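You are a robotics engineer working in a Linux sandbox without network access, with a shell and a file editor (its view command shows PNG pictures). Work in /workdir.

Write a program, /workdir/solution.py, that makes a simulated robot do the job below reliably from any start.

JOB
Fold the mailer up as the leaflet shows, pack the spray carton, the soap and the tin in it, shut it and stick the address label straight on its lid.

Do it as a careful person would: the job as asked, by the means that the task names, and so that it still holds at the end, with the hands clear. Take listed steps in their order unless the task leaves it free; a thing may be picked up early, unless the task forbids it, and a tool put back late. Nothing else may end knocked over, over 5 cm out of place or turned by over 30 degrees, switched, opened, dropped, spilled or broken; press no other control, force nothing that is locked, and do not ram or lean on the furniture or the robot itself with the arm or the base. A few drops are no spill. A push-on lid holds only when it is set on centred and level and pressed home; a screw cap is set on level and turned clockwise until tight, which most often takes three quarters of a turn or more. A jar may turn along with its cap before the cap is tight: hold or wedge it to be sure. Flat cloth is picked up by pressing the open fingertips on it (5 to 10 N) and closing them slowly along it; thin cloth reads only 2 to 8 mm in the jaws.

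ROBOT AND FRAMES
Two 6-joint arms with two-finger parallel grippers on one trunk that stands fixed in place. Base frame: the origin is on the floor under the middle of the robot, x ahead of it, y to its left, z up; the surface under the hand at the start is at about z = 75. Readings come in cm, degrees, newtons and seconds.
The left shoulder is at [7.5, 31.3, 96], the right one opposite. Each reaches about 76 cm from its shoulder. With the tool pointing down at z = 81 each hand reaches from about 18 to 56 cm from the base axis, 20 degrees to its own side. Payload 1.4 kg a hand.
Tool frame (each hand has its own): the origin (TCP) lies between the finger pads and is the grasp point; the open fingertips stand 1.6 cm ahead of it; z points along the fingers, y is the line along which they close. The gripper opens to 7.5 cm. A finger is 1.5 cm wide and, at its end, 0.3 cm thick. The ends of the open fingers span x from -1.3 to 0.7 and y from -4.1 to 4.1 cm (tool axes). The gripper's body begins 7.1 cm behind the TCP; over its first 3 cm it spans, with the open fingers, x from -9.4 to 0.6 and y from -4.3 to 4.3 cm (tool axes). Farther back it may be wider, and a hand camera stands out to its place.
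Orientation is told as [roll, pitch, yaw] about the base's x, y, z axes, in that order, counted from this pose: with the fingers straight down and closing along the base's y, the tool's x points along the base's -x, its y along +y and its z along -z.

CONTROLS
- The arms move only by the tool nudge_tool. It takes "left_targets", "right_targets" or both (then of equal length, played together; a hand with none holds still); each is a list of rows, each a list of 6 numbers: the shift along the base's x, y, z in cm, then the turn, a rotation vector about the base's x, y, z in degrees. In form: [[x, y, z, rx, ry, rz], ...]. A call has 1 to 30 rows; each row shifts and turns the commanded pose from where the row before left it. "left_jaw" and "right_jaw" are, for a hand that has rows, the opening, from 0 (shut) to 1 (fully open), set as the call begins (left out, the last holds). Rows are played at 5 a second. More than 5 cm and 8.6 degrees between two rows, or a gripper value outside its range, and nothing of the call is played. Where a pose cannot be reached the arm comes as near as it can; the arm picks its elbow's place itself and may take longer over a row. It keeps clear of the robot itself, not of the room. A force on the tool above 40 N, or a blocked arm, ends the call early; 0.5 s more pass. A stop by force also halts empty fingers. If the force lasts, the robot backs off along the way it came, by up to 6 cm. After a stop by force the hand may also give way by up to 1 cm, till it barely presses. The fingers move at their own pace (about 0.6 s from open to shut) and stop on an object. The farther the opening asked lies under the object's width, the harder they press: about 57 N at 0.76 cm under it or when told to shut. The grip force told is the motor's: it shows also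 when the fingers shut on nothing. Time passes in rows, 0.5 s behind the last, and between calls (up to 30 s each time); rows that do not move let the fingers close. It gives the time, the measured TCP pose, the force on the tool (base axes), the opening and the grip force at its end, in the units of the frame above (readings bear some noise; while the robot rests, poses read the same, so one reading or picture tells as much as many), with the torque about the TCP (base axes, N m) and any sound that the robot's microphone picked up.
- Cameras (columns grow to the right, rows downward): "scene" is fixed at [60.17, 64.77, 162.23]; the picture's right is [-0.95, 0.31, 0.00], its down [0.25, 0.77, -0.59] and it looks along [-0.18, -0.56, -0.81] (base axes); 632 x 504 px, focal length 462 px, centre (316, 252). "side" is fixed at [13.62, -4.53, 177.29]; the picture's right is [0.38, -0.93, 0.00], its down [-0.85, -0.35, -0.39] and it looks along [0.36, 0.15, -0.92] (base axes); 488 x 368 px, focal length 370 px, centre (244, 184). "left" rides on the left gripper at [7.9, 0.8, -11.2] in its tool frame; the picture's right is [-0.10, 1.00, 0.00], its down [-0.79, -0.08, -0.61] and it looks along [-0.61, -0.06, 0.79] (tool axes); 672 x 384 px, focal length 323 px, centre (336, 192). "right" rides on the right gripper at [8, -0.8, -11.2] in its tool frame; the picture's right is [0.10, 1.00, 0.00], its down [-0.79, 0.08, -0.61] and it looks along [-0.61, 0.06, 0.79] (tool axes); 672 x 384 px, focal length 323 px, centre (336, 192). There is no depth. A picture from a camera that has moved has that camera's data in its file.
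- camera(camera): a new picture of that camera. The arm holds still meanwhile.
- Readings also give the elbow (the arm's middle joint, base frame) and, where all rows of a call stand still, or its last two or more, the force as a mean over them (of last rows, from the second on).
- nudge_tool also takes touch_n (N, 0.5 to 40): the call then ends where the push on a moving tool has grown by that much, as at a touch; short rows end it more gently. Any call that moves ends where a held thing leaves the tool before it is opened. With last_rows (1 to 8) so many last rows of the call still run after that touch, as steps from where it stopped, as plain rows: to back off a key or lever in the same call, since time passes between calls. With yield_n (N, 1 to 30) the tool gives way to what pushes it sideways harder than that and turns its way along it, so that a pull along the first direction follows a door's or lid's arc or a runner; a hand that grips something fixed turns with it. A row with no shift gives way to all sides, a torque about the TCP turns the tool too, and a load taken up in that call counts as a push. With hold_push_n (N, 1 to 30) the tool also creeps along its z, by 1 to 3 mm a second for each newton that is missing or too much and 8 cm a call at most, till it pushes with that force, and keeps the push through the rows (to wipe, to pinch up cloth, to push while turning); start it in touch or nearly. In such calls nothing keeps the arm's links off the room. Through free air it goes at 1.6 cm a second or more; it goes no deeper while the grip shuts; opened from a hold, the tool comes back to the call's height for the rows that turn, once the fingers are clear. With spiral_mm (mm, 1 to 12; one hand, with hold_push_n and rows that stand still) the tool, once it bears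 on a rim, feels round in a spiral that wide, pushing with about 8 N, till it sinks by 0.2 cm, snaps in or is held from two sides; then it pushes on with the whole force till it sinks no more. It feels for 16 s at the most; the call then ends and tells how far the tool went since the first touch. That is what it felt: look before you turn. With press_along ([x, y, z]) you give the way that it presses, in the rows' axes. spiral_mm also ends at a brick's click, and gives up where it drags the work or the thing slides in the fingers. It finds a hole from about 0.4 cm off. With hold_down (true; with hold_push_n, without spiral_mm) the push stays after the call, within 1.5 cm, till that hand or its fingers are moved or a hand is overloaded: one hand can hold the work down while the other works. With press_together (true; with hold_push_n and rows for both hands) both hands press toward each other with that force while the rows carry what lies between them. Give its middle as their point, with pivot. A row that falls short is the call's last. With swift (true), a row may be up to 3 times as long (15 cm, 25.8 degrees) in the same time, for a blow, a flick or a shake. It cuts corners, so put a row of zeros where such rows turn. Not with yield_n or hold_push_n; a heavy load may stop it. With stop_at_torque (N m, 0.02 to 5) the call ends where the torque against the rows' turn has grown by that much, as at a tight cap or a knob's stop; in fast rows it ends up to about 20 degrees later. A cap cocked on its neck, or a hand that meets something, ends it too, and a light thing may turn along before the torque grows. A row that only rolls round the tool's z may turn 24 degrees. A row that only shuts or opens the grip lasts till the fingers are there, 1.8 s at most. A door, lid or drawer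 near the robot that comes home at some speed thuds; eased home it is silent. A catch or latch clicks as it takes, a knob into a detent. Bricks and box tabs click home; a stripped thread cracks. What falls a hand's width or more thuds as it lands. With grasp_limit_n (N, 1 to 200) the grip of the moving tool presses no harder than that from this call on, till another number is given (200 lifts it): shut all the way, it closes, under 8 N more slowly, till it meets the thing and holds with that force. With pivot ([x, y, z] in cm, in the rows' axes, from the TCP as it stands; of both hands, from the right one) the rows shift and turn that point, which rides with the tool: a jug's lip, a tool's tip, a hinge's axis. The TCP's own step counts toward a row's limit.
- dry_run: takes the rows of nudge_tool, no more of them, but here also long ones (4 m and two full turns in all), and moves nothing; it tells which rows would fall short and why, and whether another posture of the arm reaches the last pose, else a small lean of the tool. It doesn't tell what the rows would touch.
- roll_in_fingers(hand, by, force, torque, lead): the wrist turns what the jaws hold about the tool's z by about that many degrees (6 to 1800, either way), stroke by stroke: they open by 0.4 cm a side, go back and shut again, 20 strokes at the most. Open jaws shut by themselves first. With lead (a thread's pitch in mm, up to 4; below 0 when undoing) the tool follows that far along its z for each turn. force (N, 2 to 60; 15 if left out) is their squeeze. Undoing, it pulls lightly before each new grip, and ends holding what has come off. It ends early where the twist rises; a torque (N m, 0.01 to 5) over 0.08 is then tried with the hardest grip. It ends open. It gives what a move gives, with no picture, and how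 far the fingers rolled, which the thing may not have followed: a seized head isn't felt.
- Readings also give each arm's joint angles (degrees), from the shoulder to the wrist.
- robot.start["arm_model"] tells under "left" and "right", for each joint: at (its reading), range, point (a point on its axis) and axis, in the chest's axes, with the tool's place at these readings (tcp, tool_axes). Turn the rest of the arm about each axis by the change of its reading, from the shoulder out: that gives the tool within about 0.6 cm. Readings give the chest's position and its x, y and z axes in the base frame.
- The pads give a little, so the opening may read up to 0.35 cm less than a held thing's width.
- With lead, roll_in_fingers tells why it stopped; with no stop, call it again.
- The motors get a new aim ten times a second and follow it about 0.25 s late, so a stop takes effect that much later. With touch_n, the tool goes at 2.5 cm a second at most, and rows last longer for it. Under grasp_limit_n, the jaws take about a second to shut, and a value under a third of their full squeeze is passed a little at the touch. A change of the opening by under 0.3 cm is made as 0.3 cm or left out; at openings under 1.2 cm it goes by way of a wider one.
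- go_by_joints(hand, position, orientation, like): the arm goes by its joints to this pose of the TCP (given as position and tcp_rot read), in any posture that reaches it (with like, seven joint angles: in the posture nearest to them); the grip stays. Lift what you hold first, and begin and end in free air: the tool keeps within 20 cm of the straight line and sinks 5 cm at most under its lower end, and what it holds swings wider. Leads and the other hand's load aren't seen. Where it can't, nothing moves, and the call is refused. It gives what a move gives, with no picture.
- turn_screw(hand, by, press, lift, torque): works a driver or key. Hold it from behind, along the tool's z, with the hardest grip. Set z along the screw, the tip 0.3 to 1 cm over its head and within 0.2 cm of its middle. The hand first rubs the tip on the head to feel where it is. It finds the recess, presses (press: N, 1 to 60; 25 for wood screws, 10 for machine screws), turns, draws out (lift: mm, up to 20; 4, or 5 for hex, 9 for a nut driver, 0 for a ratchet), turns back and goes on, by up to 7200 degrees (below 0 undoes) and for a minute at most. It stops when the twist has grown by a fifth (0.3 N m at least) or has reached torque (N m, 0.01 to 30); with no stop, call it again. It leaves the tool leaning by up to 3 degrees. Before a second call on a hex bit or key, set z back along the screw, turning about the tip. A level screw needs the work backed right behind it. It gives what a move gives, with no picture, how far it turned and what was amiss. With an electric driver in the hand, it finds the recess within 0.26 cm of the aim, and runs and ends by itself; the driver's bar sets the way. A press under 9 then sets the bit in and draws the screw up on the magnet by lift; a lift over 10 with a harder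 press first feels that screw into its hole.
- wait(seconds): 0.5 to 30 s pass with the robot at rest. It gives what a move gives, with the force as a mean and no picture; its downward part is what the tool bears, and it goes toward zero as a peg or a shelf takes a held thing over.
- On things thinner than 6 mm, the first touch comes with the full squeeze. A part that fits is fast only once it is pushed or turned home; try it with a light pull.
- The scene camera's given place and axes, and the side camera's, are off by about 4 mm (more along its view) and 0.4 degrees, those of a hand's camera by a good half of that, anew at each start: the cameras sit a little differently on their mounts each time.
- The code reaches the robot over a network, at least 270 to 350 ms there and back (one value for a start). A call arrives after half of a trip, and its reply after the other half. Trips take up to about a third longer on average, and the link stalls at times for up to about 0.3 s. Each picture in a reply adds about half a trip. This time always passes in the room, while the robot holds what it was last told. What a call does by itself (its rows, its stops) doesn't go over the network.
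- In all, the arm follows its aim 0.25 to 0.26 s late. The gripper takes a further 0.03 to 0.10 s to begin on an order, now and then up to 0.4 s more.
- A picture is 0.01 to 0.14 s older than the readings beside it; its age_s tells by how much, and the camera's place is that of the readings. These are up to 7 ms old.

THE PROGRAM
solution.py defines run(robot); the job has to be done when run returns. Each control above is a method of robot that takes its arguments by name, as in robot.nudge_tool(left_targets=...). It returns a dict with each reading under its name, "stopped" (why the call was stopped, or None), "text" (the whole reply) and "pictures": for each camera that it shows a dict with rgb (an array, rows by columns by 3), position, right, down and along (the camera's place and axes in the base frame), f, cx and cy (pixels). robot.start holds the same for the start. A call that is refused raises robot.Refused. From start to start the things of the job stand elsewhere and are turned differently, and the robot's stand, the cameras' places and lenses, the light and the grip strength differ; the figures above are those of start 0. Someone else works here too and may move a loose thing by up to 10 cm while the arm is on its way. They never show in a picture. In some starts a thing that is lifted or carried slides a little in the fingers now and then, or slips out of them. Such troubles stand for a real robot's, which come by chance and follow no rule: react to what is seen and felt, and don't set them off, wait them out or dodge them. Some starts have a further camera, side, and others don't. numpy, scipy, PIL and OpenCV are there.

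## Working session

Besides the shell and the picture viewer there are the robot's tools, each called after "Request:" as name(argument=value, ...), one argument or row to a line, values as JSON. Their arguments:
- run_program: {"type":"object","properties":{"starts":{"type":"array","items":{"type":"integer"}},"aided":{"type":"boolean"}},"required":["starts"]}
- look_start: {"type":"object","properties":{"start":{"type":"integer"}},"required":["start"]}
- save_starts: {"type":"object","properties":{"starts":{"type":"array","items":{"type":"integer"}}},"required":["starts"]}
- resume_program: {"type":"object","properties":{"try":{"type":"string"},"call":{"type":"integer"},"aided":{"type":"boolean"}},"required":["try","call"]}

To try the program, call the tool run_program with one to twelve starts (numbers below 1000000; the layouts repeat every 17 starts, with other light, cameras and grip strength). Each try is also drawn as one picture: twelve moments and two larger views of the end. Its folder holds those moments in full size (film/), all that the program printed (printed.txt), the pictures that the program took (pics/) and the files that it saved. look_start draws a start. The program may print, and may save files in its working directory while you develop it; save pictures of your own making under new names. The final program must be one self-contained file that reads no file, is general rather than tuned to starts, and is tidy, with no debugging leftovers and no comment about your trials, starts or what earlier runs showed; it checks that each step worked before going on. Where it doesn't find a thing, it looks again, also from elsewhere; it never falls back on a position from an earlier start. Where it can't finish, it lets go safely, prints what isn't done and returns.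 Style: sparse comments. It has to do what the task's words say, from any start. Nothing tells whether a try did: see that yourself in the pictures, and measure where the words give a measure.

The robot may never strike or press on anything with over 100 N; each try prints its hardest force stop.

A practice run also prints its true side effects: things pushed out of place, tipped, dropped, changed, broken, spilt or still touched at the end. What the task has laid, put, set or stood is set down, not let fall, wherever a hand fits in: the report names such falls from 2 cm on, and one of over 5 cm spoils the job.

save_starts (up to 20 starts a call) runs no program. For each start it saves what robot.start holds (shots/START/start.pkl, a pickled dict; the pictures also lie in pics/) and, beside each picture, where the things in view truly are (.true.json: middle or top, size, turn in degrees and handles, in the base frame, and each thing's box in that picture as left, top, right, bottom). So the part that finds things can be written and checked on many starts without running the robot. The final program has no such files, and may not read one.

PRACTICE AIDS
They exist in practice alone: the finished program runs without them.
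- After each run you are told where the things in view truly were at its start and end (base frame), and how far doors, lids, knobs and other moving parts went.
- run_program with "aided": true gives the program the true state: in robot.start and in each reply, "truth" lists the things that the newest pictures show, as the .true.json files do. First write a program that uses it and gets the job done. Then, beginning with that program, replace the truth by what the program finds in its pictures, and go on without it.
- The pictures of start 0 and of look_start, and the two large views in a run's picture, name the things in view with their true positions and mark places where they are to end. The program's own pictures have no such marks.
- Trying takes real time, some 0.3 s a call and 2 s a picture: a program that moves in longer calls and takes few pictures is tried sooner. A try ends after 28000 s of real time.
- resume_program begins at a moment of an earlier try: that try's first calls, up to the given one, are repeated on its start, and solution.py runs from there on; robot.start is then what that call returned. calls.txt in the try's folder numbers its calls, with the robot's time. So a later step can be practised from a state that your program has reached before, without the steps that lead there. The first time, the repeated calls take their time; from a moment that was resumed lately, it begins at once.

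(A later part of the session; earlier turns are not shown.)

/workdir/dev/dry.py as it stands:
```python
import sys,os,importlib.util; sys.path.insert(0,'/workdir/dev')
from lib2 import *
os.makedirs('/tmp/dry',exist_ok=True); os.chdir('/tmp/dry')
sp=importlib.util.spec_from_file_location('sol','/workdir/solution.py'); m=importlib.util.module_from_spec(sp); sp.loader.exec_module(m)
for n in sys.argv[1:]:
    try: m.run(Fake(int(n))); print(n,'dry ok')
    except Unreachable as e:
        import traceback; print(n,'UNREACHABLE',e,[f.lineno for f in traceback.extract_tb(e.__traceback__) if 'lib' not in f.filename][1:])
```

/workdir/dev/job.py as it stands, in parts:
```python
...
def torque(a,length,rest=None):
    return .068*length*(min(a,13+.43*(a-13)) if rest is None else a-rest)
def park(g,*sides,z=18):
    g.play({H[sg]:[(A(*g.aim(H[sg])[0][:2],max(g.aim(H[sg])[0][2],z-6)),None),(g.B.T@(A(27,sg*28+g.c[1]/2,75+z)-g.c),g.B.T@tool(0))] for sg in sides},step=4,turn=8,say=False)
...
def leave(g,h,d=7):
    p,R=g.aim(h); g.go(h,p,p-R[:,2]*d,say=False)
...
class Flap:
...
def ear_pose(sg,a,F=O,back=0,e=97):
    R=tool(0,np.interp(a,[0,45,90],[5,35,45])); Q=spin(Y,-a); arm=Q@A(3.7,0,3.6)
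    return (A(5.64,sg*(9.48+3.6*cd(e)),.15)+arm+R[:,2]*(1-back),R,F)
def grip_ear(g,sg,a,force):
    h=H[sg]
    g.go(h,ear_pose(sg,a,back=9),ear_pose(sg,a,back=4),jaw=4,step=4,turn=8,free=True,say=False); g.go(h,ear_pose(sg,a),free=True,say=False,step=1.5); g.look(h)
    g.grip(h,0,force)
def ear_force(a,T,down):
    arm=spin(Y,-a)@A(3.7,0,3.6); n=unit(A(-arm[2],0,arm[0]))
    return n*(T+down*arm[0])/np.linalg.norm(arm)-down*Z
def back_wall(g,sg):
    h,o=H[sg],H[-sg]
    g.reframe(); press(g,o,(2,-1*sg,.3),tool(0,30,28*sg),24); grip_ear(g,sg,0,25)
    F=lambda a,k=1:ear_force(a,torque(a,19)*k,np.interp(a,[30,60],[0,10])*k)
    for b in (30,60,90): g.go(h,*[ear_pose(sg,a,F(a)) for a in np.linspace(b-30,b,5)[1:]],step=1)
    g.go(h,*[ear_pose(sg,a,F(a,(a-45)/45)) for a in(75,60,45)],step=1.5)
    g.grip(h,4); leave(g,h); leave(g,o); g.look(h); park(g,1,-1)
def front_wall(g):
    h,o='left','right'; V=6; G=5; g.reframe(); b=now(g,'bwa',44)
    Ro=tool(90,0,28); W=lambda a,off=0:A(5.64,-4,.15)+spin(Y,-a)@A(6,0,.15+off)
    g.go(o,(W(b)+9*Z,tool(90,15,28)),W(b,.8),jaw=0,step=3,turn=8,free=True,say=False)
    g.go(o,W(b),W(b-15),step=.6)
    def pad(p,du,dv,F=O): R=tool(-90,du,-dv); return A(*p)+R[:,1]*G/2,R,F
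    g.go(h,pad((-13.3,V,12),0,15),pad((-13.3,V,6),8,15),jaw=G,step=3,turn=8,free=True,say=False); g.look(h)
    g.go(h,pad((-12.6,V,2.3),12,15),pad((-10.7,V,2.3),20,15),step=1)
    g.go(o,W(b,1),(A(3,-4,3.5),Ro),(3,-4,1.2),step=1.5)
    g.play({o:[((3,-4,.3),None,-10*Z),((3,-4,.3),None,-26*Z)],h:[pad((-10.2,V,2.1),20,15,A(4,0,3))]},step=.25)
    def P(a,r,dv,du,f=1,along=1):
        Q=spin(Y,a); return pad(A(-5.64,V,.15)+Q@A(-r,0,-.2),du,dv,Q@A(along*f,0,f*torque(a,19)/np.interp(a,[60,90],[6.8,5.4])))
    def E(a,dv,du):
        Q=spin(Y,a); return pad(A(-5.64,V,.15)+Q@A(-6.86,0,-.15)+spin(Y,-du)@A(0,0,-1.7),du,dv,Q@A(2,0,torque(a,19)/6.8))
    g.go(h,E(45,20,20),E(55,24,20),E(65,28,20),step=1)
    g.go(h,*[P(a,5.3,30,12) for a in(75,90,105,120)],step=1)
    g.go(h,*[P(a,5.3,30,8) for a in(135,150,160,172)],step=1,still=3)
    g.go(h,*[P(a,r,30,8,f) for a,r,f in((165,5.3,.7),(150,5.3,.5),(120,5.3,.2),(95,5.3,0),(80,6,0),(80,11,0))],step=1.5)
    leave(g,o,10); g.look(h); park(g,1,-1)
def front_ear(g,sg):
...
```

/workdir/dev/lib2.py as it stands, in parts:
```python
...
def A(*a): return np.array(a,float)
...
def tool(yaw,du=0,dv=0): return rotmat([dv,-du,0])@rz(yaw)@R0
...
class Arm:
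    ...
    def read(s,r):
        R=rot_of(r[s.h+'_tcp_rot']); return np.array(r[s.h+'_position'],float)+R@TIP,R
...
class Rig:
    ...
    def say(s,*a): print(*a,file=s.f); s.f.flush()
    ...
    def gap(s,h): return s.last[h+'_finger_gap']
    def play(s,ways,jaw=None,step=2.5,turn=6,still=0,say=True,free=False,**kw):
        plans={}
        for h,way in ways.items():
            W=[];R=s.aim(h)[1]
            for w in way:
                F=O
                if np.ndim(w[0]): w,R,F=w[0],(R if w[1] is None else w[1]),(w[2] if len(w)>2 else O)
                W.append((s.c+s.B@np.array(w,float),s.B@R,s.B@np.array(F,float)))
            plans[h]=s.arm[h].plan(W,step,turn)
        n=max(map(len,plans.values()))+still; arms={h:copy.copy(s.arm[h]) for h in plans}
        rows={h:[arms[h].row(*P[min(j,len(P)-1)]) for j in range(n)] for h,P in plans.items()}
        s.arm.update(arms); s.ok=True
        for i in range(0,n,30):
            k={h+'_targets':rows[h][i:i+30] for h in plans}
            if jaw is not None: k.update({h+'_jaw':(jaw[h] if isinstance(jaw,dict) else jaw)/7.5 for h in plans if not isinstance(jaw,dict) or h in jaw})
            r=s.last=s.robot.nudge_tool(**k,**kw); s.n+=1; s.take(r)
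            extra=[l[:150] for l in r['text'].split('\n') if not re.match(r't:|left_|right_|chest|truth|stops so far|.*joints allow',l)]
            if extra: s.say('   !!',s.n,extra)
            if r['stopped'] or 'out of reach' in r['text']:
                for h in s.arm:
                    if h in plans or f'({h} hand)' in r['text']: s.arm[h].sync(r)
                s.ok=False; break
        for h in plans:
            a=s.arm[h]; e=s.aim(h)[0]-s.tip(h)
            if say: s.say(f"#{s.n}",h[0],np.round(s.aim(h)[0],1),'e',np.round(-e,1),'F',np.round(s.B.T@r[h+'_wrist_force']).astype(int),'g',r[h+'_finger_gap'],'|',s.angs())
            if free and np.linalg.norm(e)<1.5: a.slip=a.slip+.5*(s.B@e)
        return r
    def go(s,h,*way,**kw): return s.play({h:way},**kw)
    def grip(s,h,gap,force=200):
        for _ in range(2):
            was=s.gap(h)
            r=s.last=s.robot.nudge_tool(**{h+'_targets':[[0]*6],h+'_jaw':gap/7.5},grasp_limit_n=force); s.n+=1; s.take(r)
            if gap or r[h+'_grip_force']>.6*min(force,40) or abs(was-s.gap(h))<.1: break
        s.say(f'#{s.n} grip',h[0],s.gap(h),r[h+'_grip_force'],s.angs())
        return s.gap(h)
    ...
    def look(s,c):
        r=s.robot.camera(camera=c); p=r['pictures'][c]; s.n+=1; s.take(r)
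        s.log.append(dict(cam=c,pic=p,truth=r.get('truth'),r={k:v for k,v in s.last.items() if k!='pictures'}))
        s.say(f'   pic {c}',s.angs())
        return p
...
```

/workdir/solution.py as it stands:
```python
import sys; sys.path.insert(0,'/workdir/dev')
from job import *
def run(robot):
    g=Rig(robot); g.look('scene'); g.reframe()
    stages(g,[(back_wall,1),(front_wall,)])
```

Request:
resume_program(
  try="027_start3",
  call=43,
  aided=true,
)

```text
start 3: the program ran to its end; ended at 175 s after 31 calls; force stops 1, the hardest at 40 N; side effects: none; picture: runs/028_start3/film.png
truly, at the start (base frame, cm): mailer middle [40.2, 9.3, 75.1], turned -89.0 degrees; spray carton middle [42.0, 47.9, 75.9], turned -149.0 degrees; mailer inside top [40.6, 9.3, 75.3], turned -89.0 degrees; soap middle [31.4, -19.2, 75.8], turned 57.0 degrees; tin middle [29.3, 31.5, 75.8], turned 24.0 degrees; address label middle [54.8, -23.6, 82.5], turned -67.0 degrees; mailer left front ear middle [30.9, 21.1, 75.1], turned to -0.0 degrees (shut 90.0, open 0.0); mailer right front ear middle [31.5, -2.9, 75.1], turned to -0.0 degrees (shut 90.0, open 0.0); mailer left outer wall middle [39.9, 22.6, 75.1], turned to -0.0 degrees (shut 90.0, open 0.0); mailer left wall top middle [39.8, 26.3, 75.1], turned to 0.0 degrees (shut 90.0, open 0.0); mailer left inner wall middle [39.7, 30.1, 75.1], turned to 0.0 degrees (shut 90.0, open 0.0); mailer front wall middle [31.1, 9.1, 75.1], turned to 0.0 degrees (shut 90.0, open 0.0); mailer right wall top middle [40.6, -7.8, 75.1], turned to 0.0 degrees (shut 90.0, open 0.0); mailer right outer wall middle [40.5, -4.0, 75.1], turned to -0.0 degrees (shut 90.0, open 0.0); mailer right inner wall middle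 [40.6, -11.5, 75.1], turned to 0.0 degrees (shut 90.0, open 0.0); mailer left back ear middle [48.9, 21.5, 75.1], turned to 0.0 degrees (shut 90.0, open 0.0)
truly, at the end (base frame, cm): mailer middle [38.5, 9.0, 75.2], turned -90.0 degrees; spray carton middle [42.0, 47.9, 75.9], turned -149.0 degrees; mailer inside top [38.9, 9.0, 75.4], turned -90.0 degrees; soap middle [31.4, -19.2, 75.8], turned 57.0 degrees; tin middle [29.3, 31.5, 75.8], turned 24.0 degrees; address label middle [54.8, -23.6, 82.5], turned -67.0 degrees; mailer left inner wall middle [38.4, 29.6, 76.4], turned to 19.5 degrees (shut 90.0, open 0.0); mailer left front ear middle [29.4, 21.0, 75.4], turned to 0.1 degrees (shut 90.0, open 0.0); mailer left wall top middle [38.4, 26.1, 75.3], turned to 0.5 degrees (shut 90.0, open 0.0); mailer left outer wall middle [38.4, 22.3, 75.2], turned to 0.2 degrees (shut 90.0, open 0.0); mailer right inner wall middle [38.6, -11.6, 76.4], turned to 12.7 degrees (shut 90.0, open 0.0); mailer right wall top middle [38.6, -8.1, 75.3], turned to 6.1 degrees (shut 90.0, open 0.0); mailer left back ear middle [46.4, 18.5, 78.6], turned to 90.2 degrees (shut 90.0, open 0.0); mailer right front ear middle [29.6, -3.0, 75.4], turned to 0.1 degrees (shut 90.0, open 0.0); mailer front wall middle [29.4, 9.0, 75.4], turned to 0.0 degrees (shut 90.0, open 0.0); mailer right outer wall middle [38.5, -4.3, 75.2], turned to 0.1 degrees (shut 90.0, open 0.0)
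truly, parts that move: mailer left front ear turns from 90 (shut) to 0 (open) degrees: -0 at the start, -0 to 0.1 on the way, 0.1 at the end; mailer right front ear turns from 90 (shut) to 0 (open) degrees: -0 at the start, -0 to 0.1 on the way, 0.1 at the end; mailer left outer wall turns from 90 (shut) to 0 (open) degrees: -0 at the start, -0.1 to 2.5 on the way, 0.2 at the end; mailer left wall top turns from 90 (shut) to 0 (open) degrees: 0 at the start, 0 to 13 on the way, 0.5 at the end; mailer left inner wall turns from 90 (shut) to 0 (open) degrees: 0 at the start, 0 to 47.2 on the way, 19.5 at the end; mailer front wall turns from 90 (shut) to 0 (open) degrees: 0 at the start, 0 to 1.8 on the way, 0 at the end; mailer right wall top turns from 90 (shut) to 0 (open) degrees: 0 at the start, 0 to 20.5 on the way, 6.1 at the end; mailer right outer wall turns from 90 (shut) to 0 (open) degrees: -0 at the start, -0 to 4 on the way, 0.1 at the end
```

```bash
cd /workdir; head -c 6000 $(ls -dt runs/*|head -1)/o.txt; python3 dev/mont.py last 3 .6
```

```text
   pic scene @=(38.0, 8.0, 75.1, 1, 0) lbea=96 liwa=20 lwto=1 riwa=13 rwto=6
== back_wall [1] after call 1
#3 r [ 2.  -1.   0.3] e [-0.8 -0.3 -0.4] F [-5 -7 32] g 0.0 | @=(38.3, 8.3, 75.1, 1, 0) rbea=96
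   pic left 
#7 grip l 0.26 24.6 lbea=90
#8 l [7.5 9.  4.2] e [ 0.1  1.2 -0.9] F [11  1 -8] g 0.23 | @=(37.9, 8.4, 75.1, 3, 0) bwa=20 lbea=91
#9 l [5.  9.  4.4] e [-0.1  1.7 -0.9] F [12  3  2] g 0.26 | @=(37.5, 8.5, 75.1, 6, 0) bwa=42 lbea=90
#10 l [2.7 9.  3.1] e [ 0.6  1.6 -0. ] F [ 7  5 10] g 0.26 | bwa=59
#11 l [6.3 9.  4.5] e [-1.4  1.6 -0.7] F [-6  4  1] g 0.26 | bwa=44
#12 grip l 3.94 0.1 bwa=19
   pic left @=(37.4, 8.4, 75.2, 6, 0)
== front_wall [] after call 16
#18 r [11.6 -4.   0.7] e [-0.1 -0.1  0.5] F [-6 -2  3] g 0.0 | @=(37.8, 8.4, 77.1, 6, 20)
   pic left 
#21 l [-8.3  6.1  3.1] e [-0.  -0.1  0.4] F [ 3 -2 -1] g 5.05 | @=(37.7, 8.4, 76.8, 6, 16) bwa=16
#22 r [ 3.  -4.   1.2] e [0.1 0.1 0.4] F [-6 -3  5] g 0.0 | @=(37.7, 8.5, 76.5, 6, 13) bwa=17 fwa=2 rowa=1
   !! 23 ['stopped in row 9 (right hand): the force on the tool passed its limit at 40 N (the readings are from after the stop); the commanded pose is now the me']
#23 r [ 3.5 -3.5  1. ] e [-0. -0. -0.] F [1 1 2] g 0.0 | @=(38.5, 9.0, 75.1, 0, 0) bwa=19 fwa=0 li=-1 rowa=0
#23 l [-7.2  6.2  3.4] e [-0. -0. -0.] F [1 0 1] g 5.05 | 
#24 l [-5.7  6.2  5.5] e [ 4.  -0.3  2.8] F [ 0 -2  0] g 5.05 | 
#25 l [-0.7  6.1  5.3] e [5.1 1.5 1.4] F [-3  1  1] g 5.05 | lwto=0
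#26 l [2.1 6.1 1.4] e [-0.3  3.  -1.1] F [-2  5 23] g 5.02 | 
#27 l [-5.3  6.1 11.3] e [-0.5  0.4 -0.3] F [ 0  2 -2] g 5.05 | 
   pic left @=(38.5, 9.0, 75.2, 0, 1)
   pic scene 
/workdir/runs/028_start3 6
```

```bash
cd /workdir; python3 - <<'E'
s=open('dev/lib2.py').read()
s=s.replace("say=True,free=False,**kw):","say=True,free=False,brace=None,**kw):")
s=s.replace("        n=max(map(len,plans.values()))+still;","""        if brace:
            a=s.arm[brace]; plans[brace]=[(*a.des,A(-F[0],-F[1],a.F[2])) for _,_,F in plans[h]]
        n=max(map(len,plans.values()))+still;""")
open('dev/lib2.py','w').write(s)
s=open('dev/job.py').read()
s=s.replace("A(3.7,0,3.6)","A(4.6,0,3.6)").replace("[0,45,90],[5,35,45]","[0,45,90],[5,32,48]")
s=s.replace("tool(0,30,28*sg),24); grip_ear(g,sg,0,25)","tool(0,30,28*sg),20); grip_ear(g,sg,0,32)")
s=s.replace("for b in (30,60,90): g.go(h,*[ear_pose(sg,a,F(a)) for a in np.linspace(b-30,b,5)[1:]],step=1)","for b in (33,66,99): g.go(h,*[ear_pose(sg,a,F(a)) for a in np.linspace(b-33,b,5)[1:]],step=1,brace=o)")
s=s.replace("for a in(75,60,45)],step=1.5)","for a in(75,60,45)],step=1.5,brace=o)")
s=s.replace("((3,-4,.3),None,-26*Z)]","((3,-4,.3),None,-20*Z-4*X)]")
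a=s.index("    g.go(h,E(45"); b=s.index("    leave(g,o,10); g.look(h)")
s=s[:a]+s[a:b].replace("step=1","brace=o,step=1")+s[b:]
s=s.replace("W=lambda a,off=0","g.say('bwa',b); W=lambda a,off=0")
s=s.replace("g.grip(h,4); leave(g,h); leave(g,o); g.look(h); park(g,1,-1)","g.grip(h,4); leave(g,h); leave(g,o); park(g,1,-1)")
open('dev/job.py','w').write(s)
E
AT=38,8 python3 dev/dry.py 3
```

```text
3 dry ok
```

Request:
resume_program(
  try="027_start3",
  call=43,
  aided=true,
)

```text
start 3: the program ran to its end; ended at 176 s after 30 calls; force stops 0; side effects: none; picture: runs/029_start3/film.png
truly, at the start (base frame, cm): mailer middle [40.2, 9.3, 75.1], turned -89.0 degrees; spray carton middle [42.0, 47.9, 75.9], turned -149.0 degrees; mailer inside top [40.6, 9.3, 75.3], turned -89.0 degrees; soap middle [31.4, -19.2, 75.8], turned 57.0 degrees; tin middle [29.3, 31.5, 75.8], turned 24.0 degrees; address label middle [54.8, -23.6, 82.5], turned -67.0 degrees; mailer left front ear middle [30.9, 21.1, 75.1], turned to -0.0 degrees (shut 90.0, open 0.0); mailer right front ear middle [31.5, -2.9, 75.1], turned to -0.0 degrees (shut 90.0, open 0.0); mailer left outer wall middle [39.9, 22.6, 75.1], turned to -0.0 degrees (shut 90.0, open 0.0); mailer left wall top middle [39.8, 26.3, 75.1], turned to 0.0 degrees (shut 90.0, open 0.0); mailer left inner wall middle [39.7, 30.1, 75.1], turned to 0.0 degrees (shut 90.0, open 0.0); mailer front wall middle [31.1, 9.1, 75.1], turned to 0.0 degrees (shut 90.0, open 0.0); mailer right wall top middle [40.6, -7.8, 75.1], turned to 0.0 degrees (shut 90.0, open 0.0); mailer right outer wall middle [40.5, -4.0, 75.1], turned to -0.0 degrees (shut 90.0, open 0.0); mailer right inner wall middle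 [40.6, -11.5, 75.1], turned to 0.0 degrees (shut 90.0, open 0.0); mailer left back ear middle [48.9, 21.5, 75.1], turned to 0.0 degrees (shut 90.0, open 0.0)
truly, at the end (base frame, cm): mailer middle [36.7, 9.7, 77.3], turned -91.0 degrees; spray carton middle [42.0, 47.9, 75.9], turned -149.0 degrees; mailer inside top [37.2, 9.7, 77.3], turned -91.0 degrees; soap middle [31.4, -19.2, 75.8], turned 57.0 degrees; tin middle [29.1, 31.6, 75.8], turned 25.0 degrees; address label middle [54.8, -23.6, 82.5], turned -67.0 degrees; mailer left front ear middle [30.4, 21.8, 82.5], turned to 0.0 degrees (shut 90.0, open 0.0); mailer left inner wall middle [37.5, 30.3, 78.4], turned to 19.8 degrees (shut 90.0, open 0.0); mailer left wall top middle [37.0, 26.8, 77.3], turned to 1.0 degrees (shut 90.0, open 0.0); mailer left outer wall middle [36.9, 23.0, 77.3], turned to 0.0 degrees (shut 90.0, open 0.0); mailer right inner wall middle [36.9, -10.9, 78.4], turned to 12.6 degrees (shut 90.0, open 0.0); mailer right front ear middle [30.0, -2.2, 82.5], turned to 0.0 degrees (shut 90.0, open 0.0); mailer front wall middle [30.2, 9.8, 82.6], turned to 45.1 degrees (shut 90.0, open 0.0); mailer right wall top middle [36.5, -7.4, 77.3], turned to 6.1 degrees (shut 90.0, open 0.0); mailer left back ear middle [45.4, 19.7, 77.7], turned to 75.9 degrees (shut 90.0, open 0.0); mailer right outer wall middle [36.5, -3.6, 77.3], turned to 0.0 degrees (shut 90.0, open 0.0)
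truly, parts that move: mailer left front ear turns from 90 (shut) to 0 (open) degrees: -0 at the start, -0 to -0 on the way, 0 at the end; mailer right front ear turns from 90 (shut) to 0 (open) degrees: -0 at the start, -0 to -0 on the way, 0 at the end; mailer left outer wall turns from 90 (shut) to 0 (open) degrees: -0 at the start, -0 to 0.8 on the way, 0 at the end; mailer left wall top turns from 90 (shut) to 0 (open) degrees: 0 at the start, 0 to 1 on the way, 1 at the end; mailer left inner wall turns from 90 (shut) to 0 (open) degrees: 0 at the start, 0 to 19.8 on the way, 19.8 at the end; mailer front wall turns from 90 (shut) to 0 (open) degrees: 0 at the start, 0 to 73.1 on the way, 45.1 at the end; mailer right wall top turns from 90 (shut) to 0 (open) degrees: 0 at the start, 0 to 6.2 on the way, 6.1 at the end; mailer right outer wall turns from 90 (shut) to 0 (open) degrees: -0 at the start, -0 to 2.4 on the way, 0 at the end
```

```bash
cd /workdir; head -c 6000 $(ls -dt runs/*|head -1)/o.txt
```

```text
   pic scene @=(38.0, 8.0, 75.1, 1, 0) lbea=96 liwa=20 lwto=1 riwa=13 rwto=6
== back_wall [1] after call 1
#3 r [ 2.  -1.   0.3] e [-0.7 -0.3 -0.3] F [-3 -5 27] g 0.0 | @=(38.3, 8.3, 75.1, 1, 0) rbea=96
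   pic left @=(38.3, 8.4, 75.1, 1, 0)
#7 grip l 0.23 35.0 lbea=90
#8 l [8.  9.  4.8] e [ 0.1  1.5 -1.3] F [10  1 -8] g 0.23 | @=(37.8, 8.6, 75.1, 4, 0) bwa=21 lbea=91
#8 r [ 2.  -1.   0.3] e [-0.4 -0.1 -0. ] F [-9 -4 26] g 0.0 | 
#9 l [4.9 9.  5. ] e [-0.1  2.  -1.1] F [13  2 -1] g 0.23 | @=(37.4, 8.6, 75.1, 8, 0) bwa=46 lbea=89
#9 r [ 2.  -1.   0.3] e [-0.6  0.2  0.3] F [-9 -3 27] g 0.0 | 
#10 l [2.1 9.  3.5] e [0.7 2.  0.1] F [9 6 9] g 0.23 | @=(37.3, 8.6, 75.1, 8, 0) bwa=65
#10 r [ 2.  -1.   0.3] e [-0.9  0.1 -0.1] F [-5 -3 28] g 0.0 | 
#11 l [6.9 9.  5.1] e [-1.7  1.8 -0.8] F [-8  6  3] g 0.23 | @=(37.4, 8.7, 75.1, 7, 0) bwa=43 lbea=91
#11 r [ 2.  -1.   0.3] e [-1.1  0.2 -0.2] F [-2 -2 25] g 0.0 | 
#12 grip l 4.03 0.1 @=(37.5, 8.7, 75.1, 7, 0) bwa=23
== front_wall [] after call 15
bwa 23.0
#17 r [11.6 -4.   1.1] e [-0.2 -0.2  0.1] F [-5 -2  1] g 0.0 | @=(38.0, 8.8, 77.4, 7, 24) lbea=94
   pic left 
#20 l [-8.3  6.1  3.1] e [ 0.  -0.2  0.3] F [ 2 -2  0] g 5.05 | @=(37.9, 8.8, 77.0, 7, 18) bwa=18
#21 r [ 3.  -4.   1.2] e [ 0.1 -0.   0.4] F [-1  0  2] g 0.0 | @=(37.8, 8.7, 76.6, 7, 14) bwa=19 fwa=1
#22 r [ 3.  -4.   0.3] e [-0.4 -0.   0.2] F [ 2 -1 24] g 0.0 | @=(38.2, 9.1, 75.9, 4, 7) bwa=20 fwa=14 rowa=2
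#22 l [-7.8  6.1  2.9] e [0.4 0.7 0. ] F [-4  4 -2] g 5.08 | 
#23 l [-5.7  6.2  5.5] e [ 1.9 -0.2  1.3] F [-4 -1  0] g 5.08 | @=(38.1, 9.1, 75.1, 4, 0) fwa=73 rowa=1
#23 r [ 3.  -4.   0.3] e [-0.6  0.1 -0.1] F [ 5 -2 25] g 0.0 | 
   !! 24 ['stopped in row 8 (right hand): the arm was blocked (hand on something outside); the commanded pose is now the measured one']
#24 l [4.6 7.  7. ] e [-0. -0. -0.] F [ 1 -1  0] g 5.05 | fwa=46
#24 r [ 3.2 -3.8  0.9] e [-0. -0. -0.] F [3 0 6] g 0.0 | 
#25 l [2.1 6.1 1.4] e [-0.   2.7 -1.1] F [-3  5 20] g 5.02 | @=(35.8, 9.7, 75.1, -1, 0) bwa=21 fwa=45 lbea=69 lowa=1 rowa=0
#25 r [ 3.2 -3.8  0.9] e [-3.9  0.5 -0.1] F [-3 -1  5] g 0.0 | 
#26 l [-5.3  6.1 11.3] e [-0.1  0.2  0. ] F [ 0  1 -2] g 5.05 | @=(36.2, 9.7, 75.1, -1, 0) bwa=22 li=-1
#26 r [ 3.2 -3.8  0.9] e [-3.3  0.4 -0.1] F [-3  1  5] g 0.0 | 
   pic left @=(36.7, 9.7, 77.3, -1, 22) lowa=0 rbea=91
   pic scene lbea=76
```

```bash
cd /workdir; python3 - <<'E'
s=open('dev/job.py').read()
s=s.replace(".068*length",".03*length")
s=s.replace("[0,45,90],[5,32,48]","[0,40,90],[5,42,48]")
s=s.replace("grip_ear(g,sg,0,32)","grip_ear(g,sg,0,10)")
s=s.replace("F=lambda a,k=1:ear_force(a,torque(a,19)*k,np.interp(a,[30,60],[0,10])*k)","F=lambda a,k=1:ear_force(a,(torque(a,19)+np.interp(a,[35,50],[0,14]))*k,0)")
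s=s.replace("A(0,0,-1.7)","A(0,0,-2.1)").replace("pad((-10.2,V,2.1),20,15,A(4,0,3))","pad((-10.2,V,2.1),20,15,A(2.5,0,1.5))")
s=s.replace("P(a,5.3,30,12)","P(a,4.9,30,12)").replace("P(a,5.3,30,8)","P(a,5,30,8)").replace("[6.8,5.4]","[6.8,5]")
s=s.replace("for a in(135,150,160,172)],","for a in(135,150,160,172)],P(174,5,30,8,1.5),")
open('dev/job.py','w').write(s)
E
AT=38,8 python3 dev/dry.py 3
```

```text
3 dry ok
```

Request:
resume_program(
  try="027_start3",
  call=43,
  aided=true,
)

```text
start 3: the program ran to its end; ended at 176 s after 30 calls; force stops 0; side effects: none; picture: runs/030_start3/film.png
truly, at the start (base frame, cm): mailer middle [40.2, 9.3, 75.1], turned -89.0 degrees; spray carton middle [42.0, 47.9, 75.9], turned -149.0 degrees; mailer inside top [40.6, 9.3, 75.3], turned -89.0 degrees; soap middle [31.4, -19.2, 75.8], turned 57.0 degrees; tin middle [29.3, 31.5, 75.8], turned 24.0 degrees; address label middle [54.8, -23.6, 82.5], turned -67.0 degrees; mailer left front ear middle [30.9, 21.1, 75.1], turned to -0.0 degrees (shut 90.0, open 0.0); mailer right front ear middle [31.5, -2.9, 75.1], turned to -0.0 degrees (shut 90.0, open 0.0); mailer left outer wall middle [39.9, 22.6, 75.1], turned to -0.0 degrees (shut 90.0, open 0.0); mailer left wall top middle [39.8, 26.3, 75.1], turned to 0.0 degrees (shut 90.0, open 0.0); mailer left inner wall middle [39.7, 30.1, 75.1], turned to 0.0 degrees (shut 90.0, open 0.0); mailer front wall middle [31.1, 9.1, 75.1], turned to 0.0 degrees (shut 90.0, open 0.0); mailer right wall top middle [40.6, -7.8, 75.1], turned to 0.0 degrees (shut 90.0, open 0.0); mailer right outer wall middle [40.5, -4.0, 75.1], turned to -0.0 degrees (shut 90.0, open 0.0); mailer right inner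 wall middle [40.6, -11.5, 75.1], turned to 0.0 degrees (shut 90.0, open 0.0); mailer left back ear middle [48.9, 21.5, 75.1], turned to 0.0 degrees (shut 90.0, open 0.0)
truly, at the end (base frame, cm): mailer middle [38.8, 9.0, 75.1], turned -89.0 degrees; spray carton middle [42.0, 47.9, 75.9], turned -149.0 degrees; mailer inside top [39.2, 9.0, 75.3], turned -89.0 degrees; soap middle [31.4, -19.2, 75.8], turned 57.0 degrees; tin middle [29.3, 31.5, 75.8], turned 24.0 degrees; address label middle [54.8, -23.6, 82.5], turned -67.0 degrees; mailer left inner wall middle [38.5, 29.6, 76.4], turned to 19.7 degrees (shut 90.0, open 0.0); mailer left front ear middle [29.7, 20.9, 75.2], turned to 0.0 degrees (shut 90.0, open 0.0); mailer left wall top middle [38.6, 26.1, 75.2], turned to 0.6 degrees (shut 90.0, open 0.0); mailer left outer wall middle [38.6, 22.3, 75.2], turned to 0.2 degrees (shut 90.0, open 0.0); mailer right inner wall middle [39.0, -11.6, 76.4], turned to 12.6 degrees (shut 90.0, open 0.0); mailer right wall top middle [38.9, -8.1, 75.3], turned to 6.0 degrees (shut 90.0, open 0.0); mailer left back ear middle [46.1, 18.5, 78.9], turned to 90.8 degrees (shut 90.0, open 0.0); mailer right front ear middle [29.9, -3.1, 75.2], turned to 0.0 degrees (shut 90.0, open 0.0); mailer front wall middle [29.7, 8.9, 75.2], turned to 0.0 degrees (shut 90.0, open 0.0); mailer right outer wall middle [38.9, -4.3, 75.2], turned to 0.5 degrees (shut 90.0, open 0.0)
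truly, parts that move: mailer left front ear turns from 90 (shut) to 0 (open) degrees: -0 at the start, -0 to -0 on the way, 0 at the end; mailer right front ear turns from 90 (shut) to 0 (open) degrees: -0 at the start, -0 to -0 on the way, 0 at the end; mailer left outer wall turns from 90 (shut) to 0 (open) degrees: -0 at the start, -0 to 0.2 on the way, 0.2 at the end; mailer left wall top turns from 90 (shut) to 0 (open) degrees: 0 at the start, 0 to 0.6 on the way, 0.6 at the end; mailer left inner wall turns from 90 (shut) to 0 (open) degrees: 0 at the start, 0 to 19.8 on the way, 19.7 at the end; mailer front wall turns from 90 (shut) to 0 (open) degrees: 0 at the start, 0 to 14.5 on the way, 0 at the end; mailer right wall top turns from 90 (shut) to 0 (open) degrees: 0 at the start, 0 to 6.2 on the way, 6 at the end; mailer right outer wall turns from 90 (shut) to 0 (open) degrees: -0 at the start, -0 to 2.4 on the way, 0.5 at the end
```

```bash
cd /workdir; head -c 6000 $(ls -dt runs/*|head -1)/o.txt
```

```text
   pic scene @=(38.0, 8.0, 75.1, 1, 0) lbea=96 liwa=20 lwto=1 riwa=13 rwto=6
== back_wall [1] after call 1
#3 r [ 2.  -1.   0.3] e [-0.6 -0.1 -0.2] F [-2 -4 26] g 0.0 | @=(38.4, 8.4, 75.1, 1, 0) rbea=96
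   pic left 
#7 grip l 0.26 14.2 lbea=90
#8 l [8.1 9.  4.9] e [-0.2  1.  -0.9] F [ 8  0 -8] g 0.26 | @=(38.3, 8.5, 75.1, 2, 0) bwa=35 lbea=91
#8 r [ 2.  -1.   0.3] e [-0.4 -0.2 -0.2] F [-5 -4 27] g 0.0 | 
#9 l [4.9 9.  5.1] e [-0.9  1.1 -1.1] F [ 9  1 -5] g 0.29 | @=(38.2, 8.5, 75.1, 3, 0) bwa=70
#9 r [ 2.  -1.   0.3] e [-0.  -0.1  0.2] F [-10  -5  26] g 0.0 | 
#10 l [2.1 9.  3.5] e [ 0.3  1.3 -0. ] F [8 5 6] g 0.29 | @=(38.0, 8.5, 75.1, 5, 0) bwa=80 lbea=90
#10 r [ 2.  -1.   0.3] e [-0.2 -0.1  0.1] F [-8 -4 28] g 0.0 | 
#11 l [7.  9.  5.2] e [-1.1  1.4 -0.9] F [-5  3  2] g 0.29 | bwa=46 lbea=91 li=-1
#11 r [ 2.  -1.   0.3] e [-0.8  0.1 -0.2] F [-3 -3 26] g 0.0 | 
#12 grip l 3.97 0.1 bwa=33
== front_wall [] after call 15
bwa 32.6
#17 r [11.3 -4.   2.1] e [-0.2 -0.3 -0.2] F [-7 -4  1] g 0.0 | @=(38.9, 8.6, 78.2, 5, 32) bwa=32 li=0
   pic left @=(38.6, 8.6, 77.5, 5, 24) bwa=31
#20 l [-8.3  6.1  3.1] e [ 0.  -0.1  0.3] F [2 0 0] g 4.96 | @=(38.4, 8.5, 77.0, 5, 19) bwa=24
#21 r [ 3.  -4.   1.2] e [ 0.2 -0.1  0.4] F [0 0 3] g 0.0 | @=(38.3, 8.6, 76.6, 5, 14) bwa=25 fwa=1 rowa=1
#22 r [ 3.  -4.   0.3] e [-0.5 -0.1  0.2] F [ 4 -3 25] g 0.0 | @=(38.5, 8.8, 75.8, 3, 7) bwa=26 fwa=14 rowa=2
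#22 l [-7.8  6.1  2.9] e [ 0.   0.5 -0.2] F [-4  2 -1] g 4.99 | 
#23 l [-5.6  6.2  5.2] e [ 2.  -0.4  1.4] F [ 1 -2  1] g 4.96 | @=(38.8, 9.0, 75.1, 1, 0) bwa=27 fwa=0 rowa=1
#23 r [ 3.  -4.   0.3] e [-0.4 -0.1 -0.1] F [ 0 -2 24] g 0.0 | 
#24 l [-0.9  6.1  5. ] e [2.4 0.5 0.5] F [-3  0  1] g 4.96 | 
#24 r [ 3.  -4.   0.3] e [-0.5 -0.  -0.1] F [ 4 -2 24] g 0.0 | 
#25 l [1.8 6.1 1.2] e [-1.6  1.7 -1. ] F [-2  3 16] g 4.96 | 
#25 r [ 3.  -4.   0.3] e [-0.2 -0.2 -0.1] F [ 0  1 24] g 0.0 | 
#26 l [-5.3  6.1 11.3] e [-0.1 -0.1  0.1] F [-1  1 -2] g 4.96 | li=-1
#26 r [ 3.  -4.   0.3] e [-0.1 -0.1 -0. ] F [-1 -3 24] g 0.0 | 
   pic left rbea=93 rowa=0
   pic scene 
```

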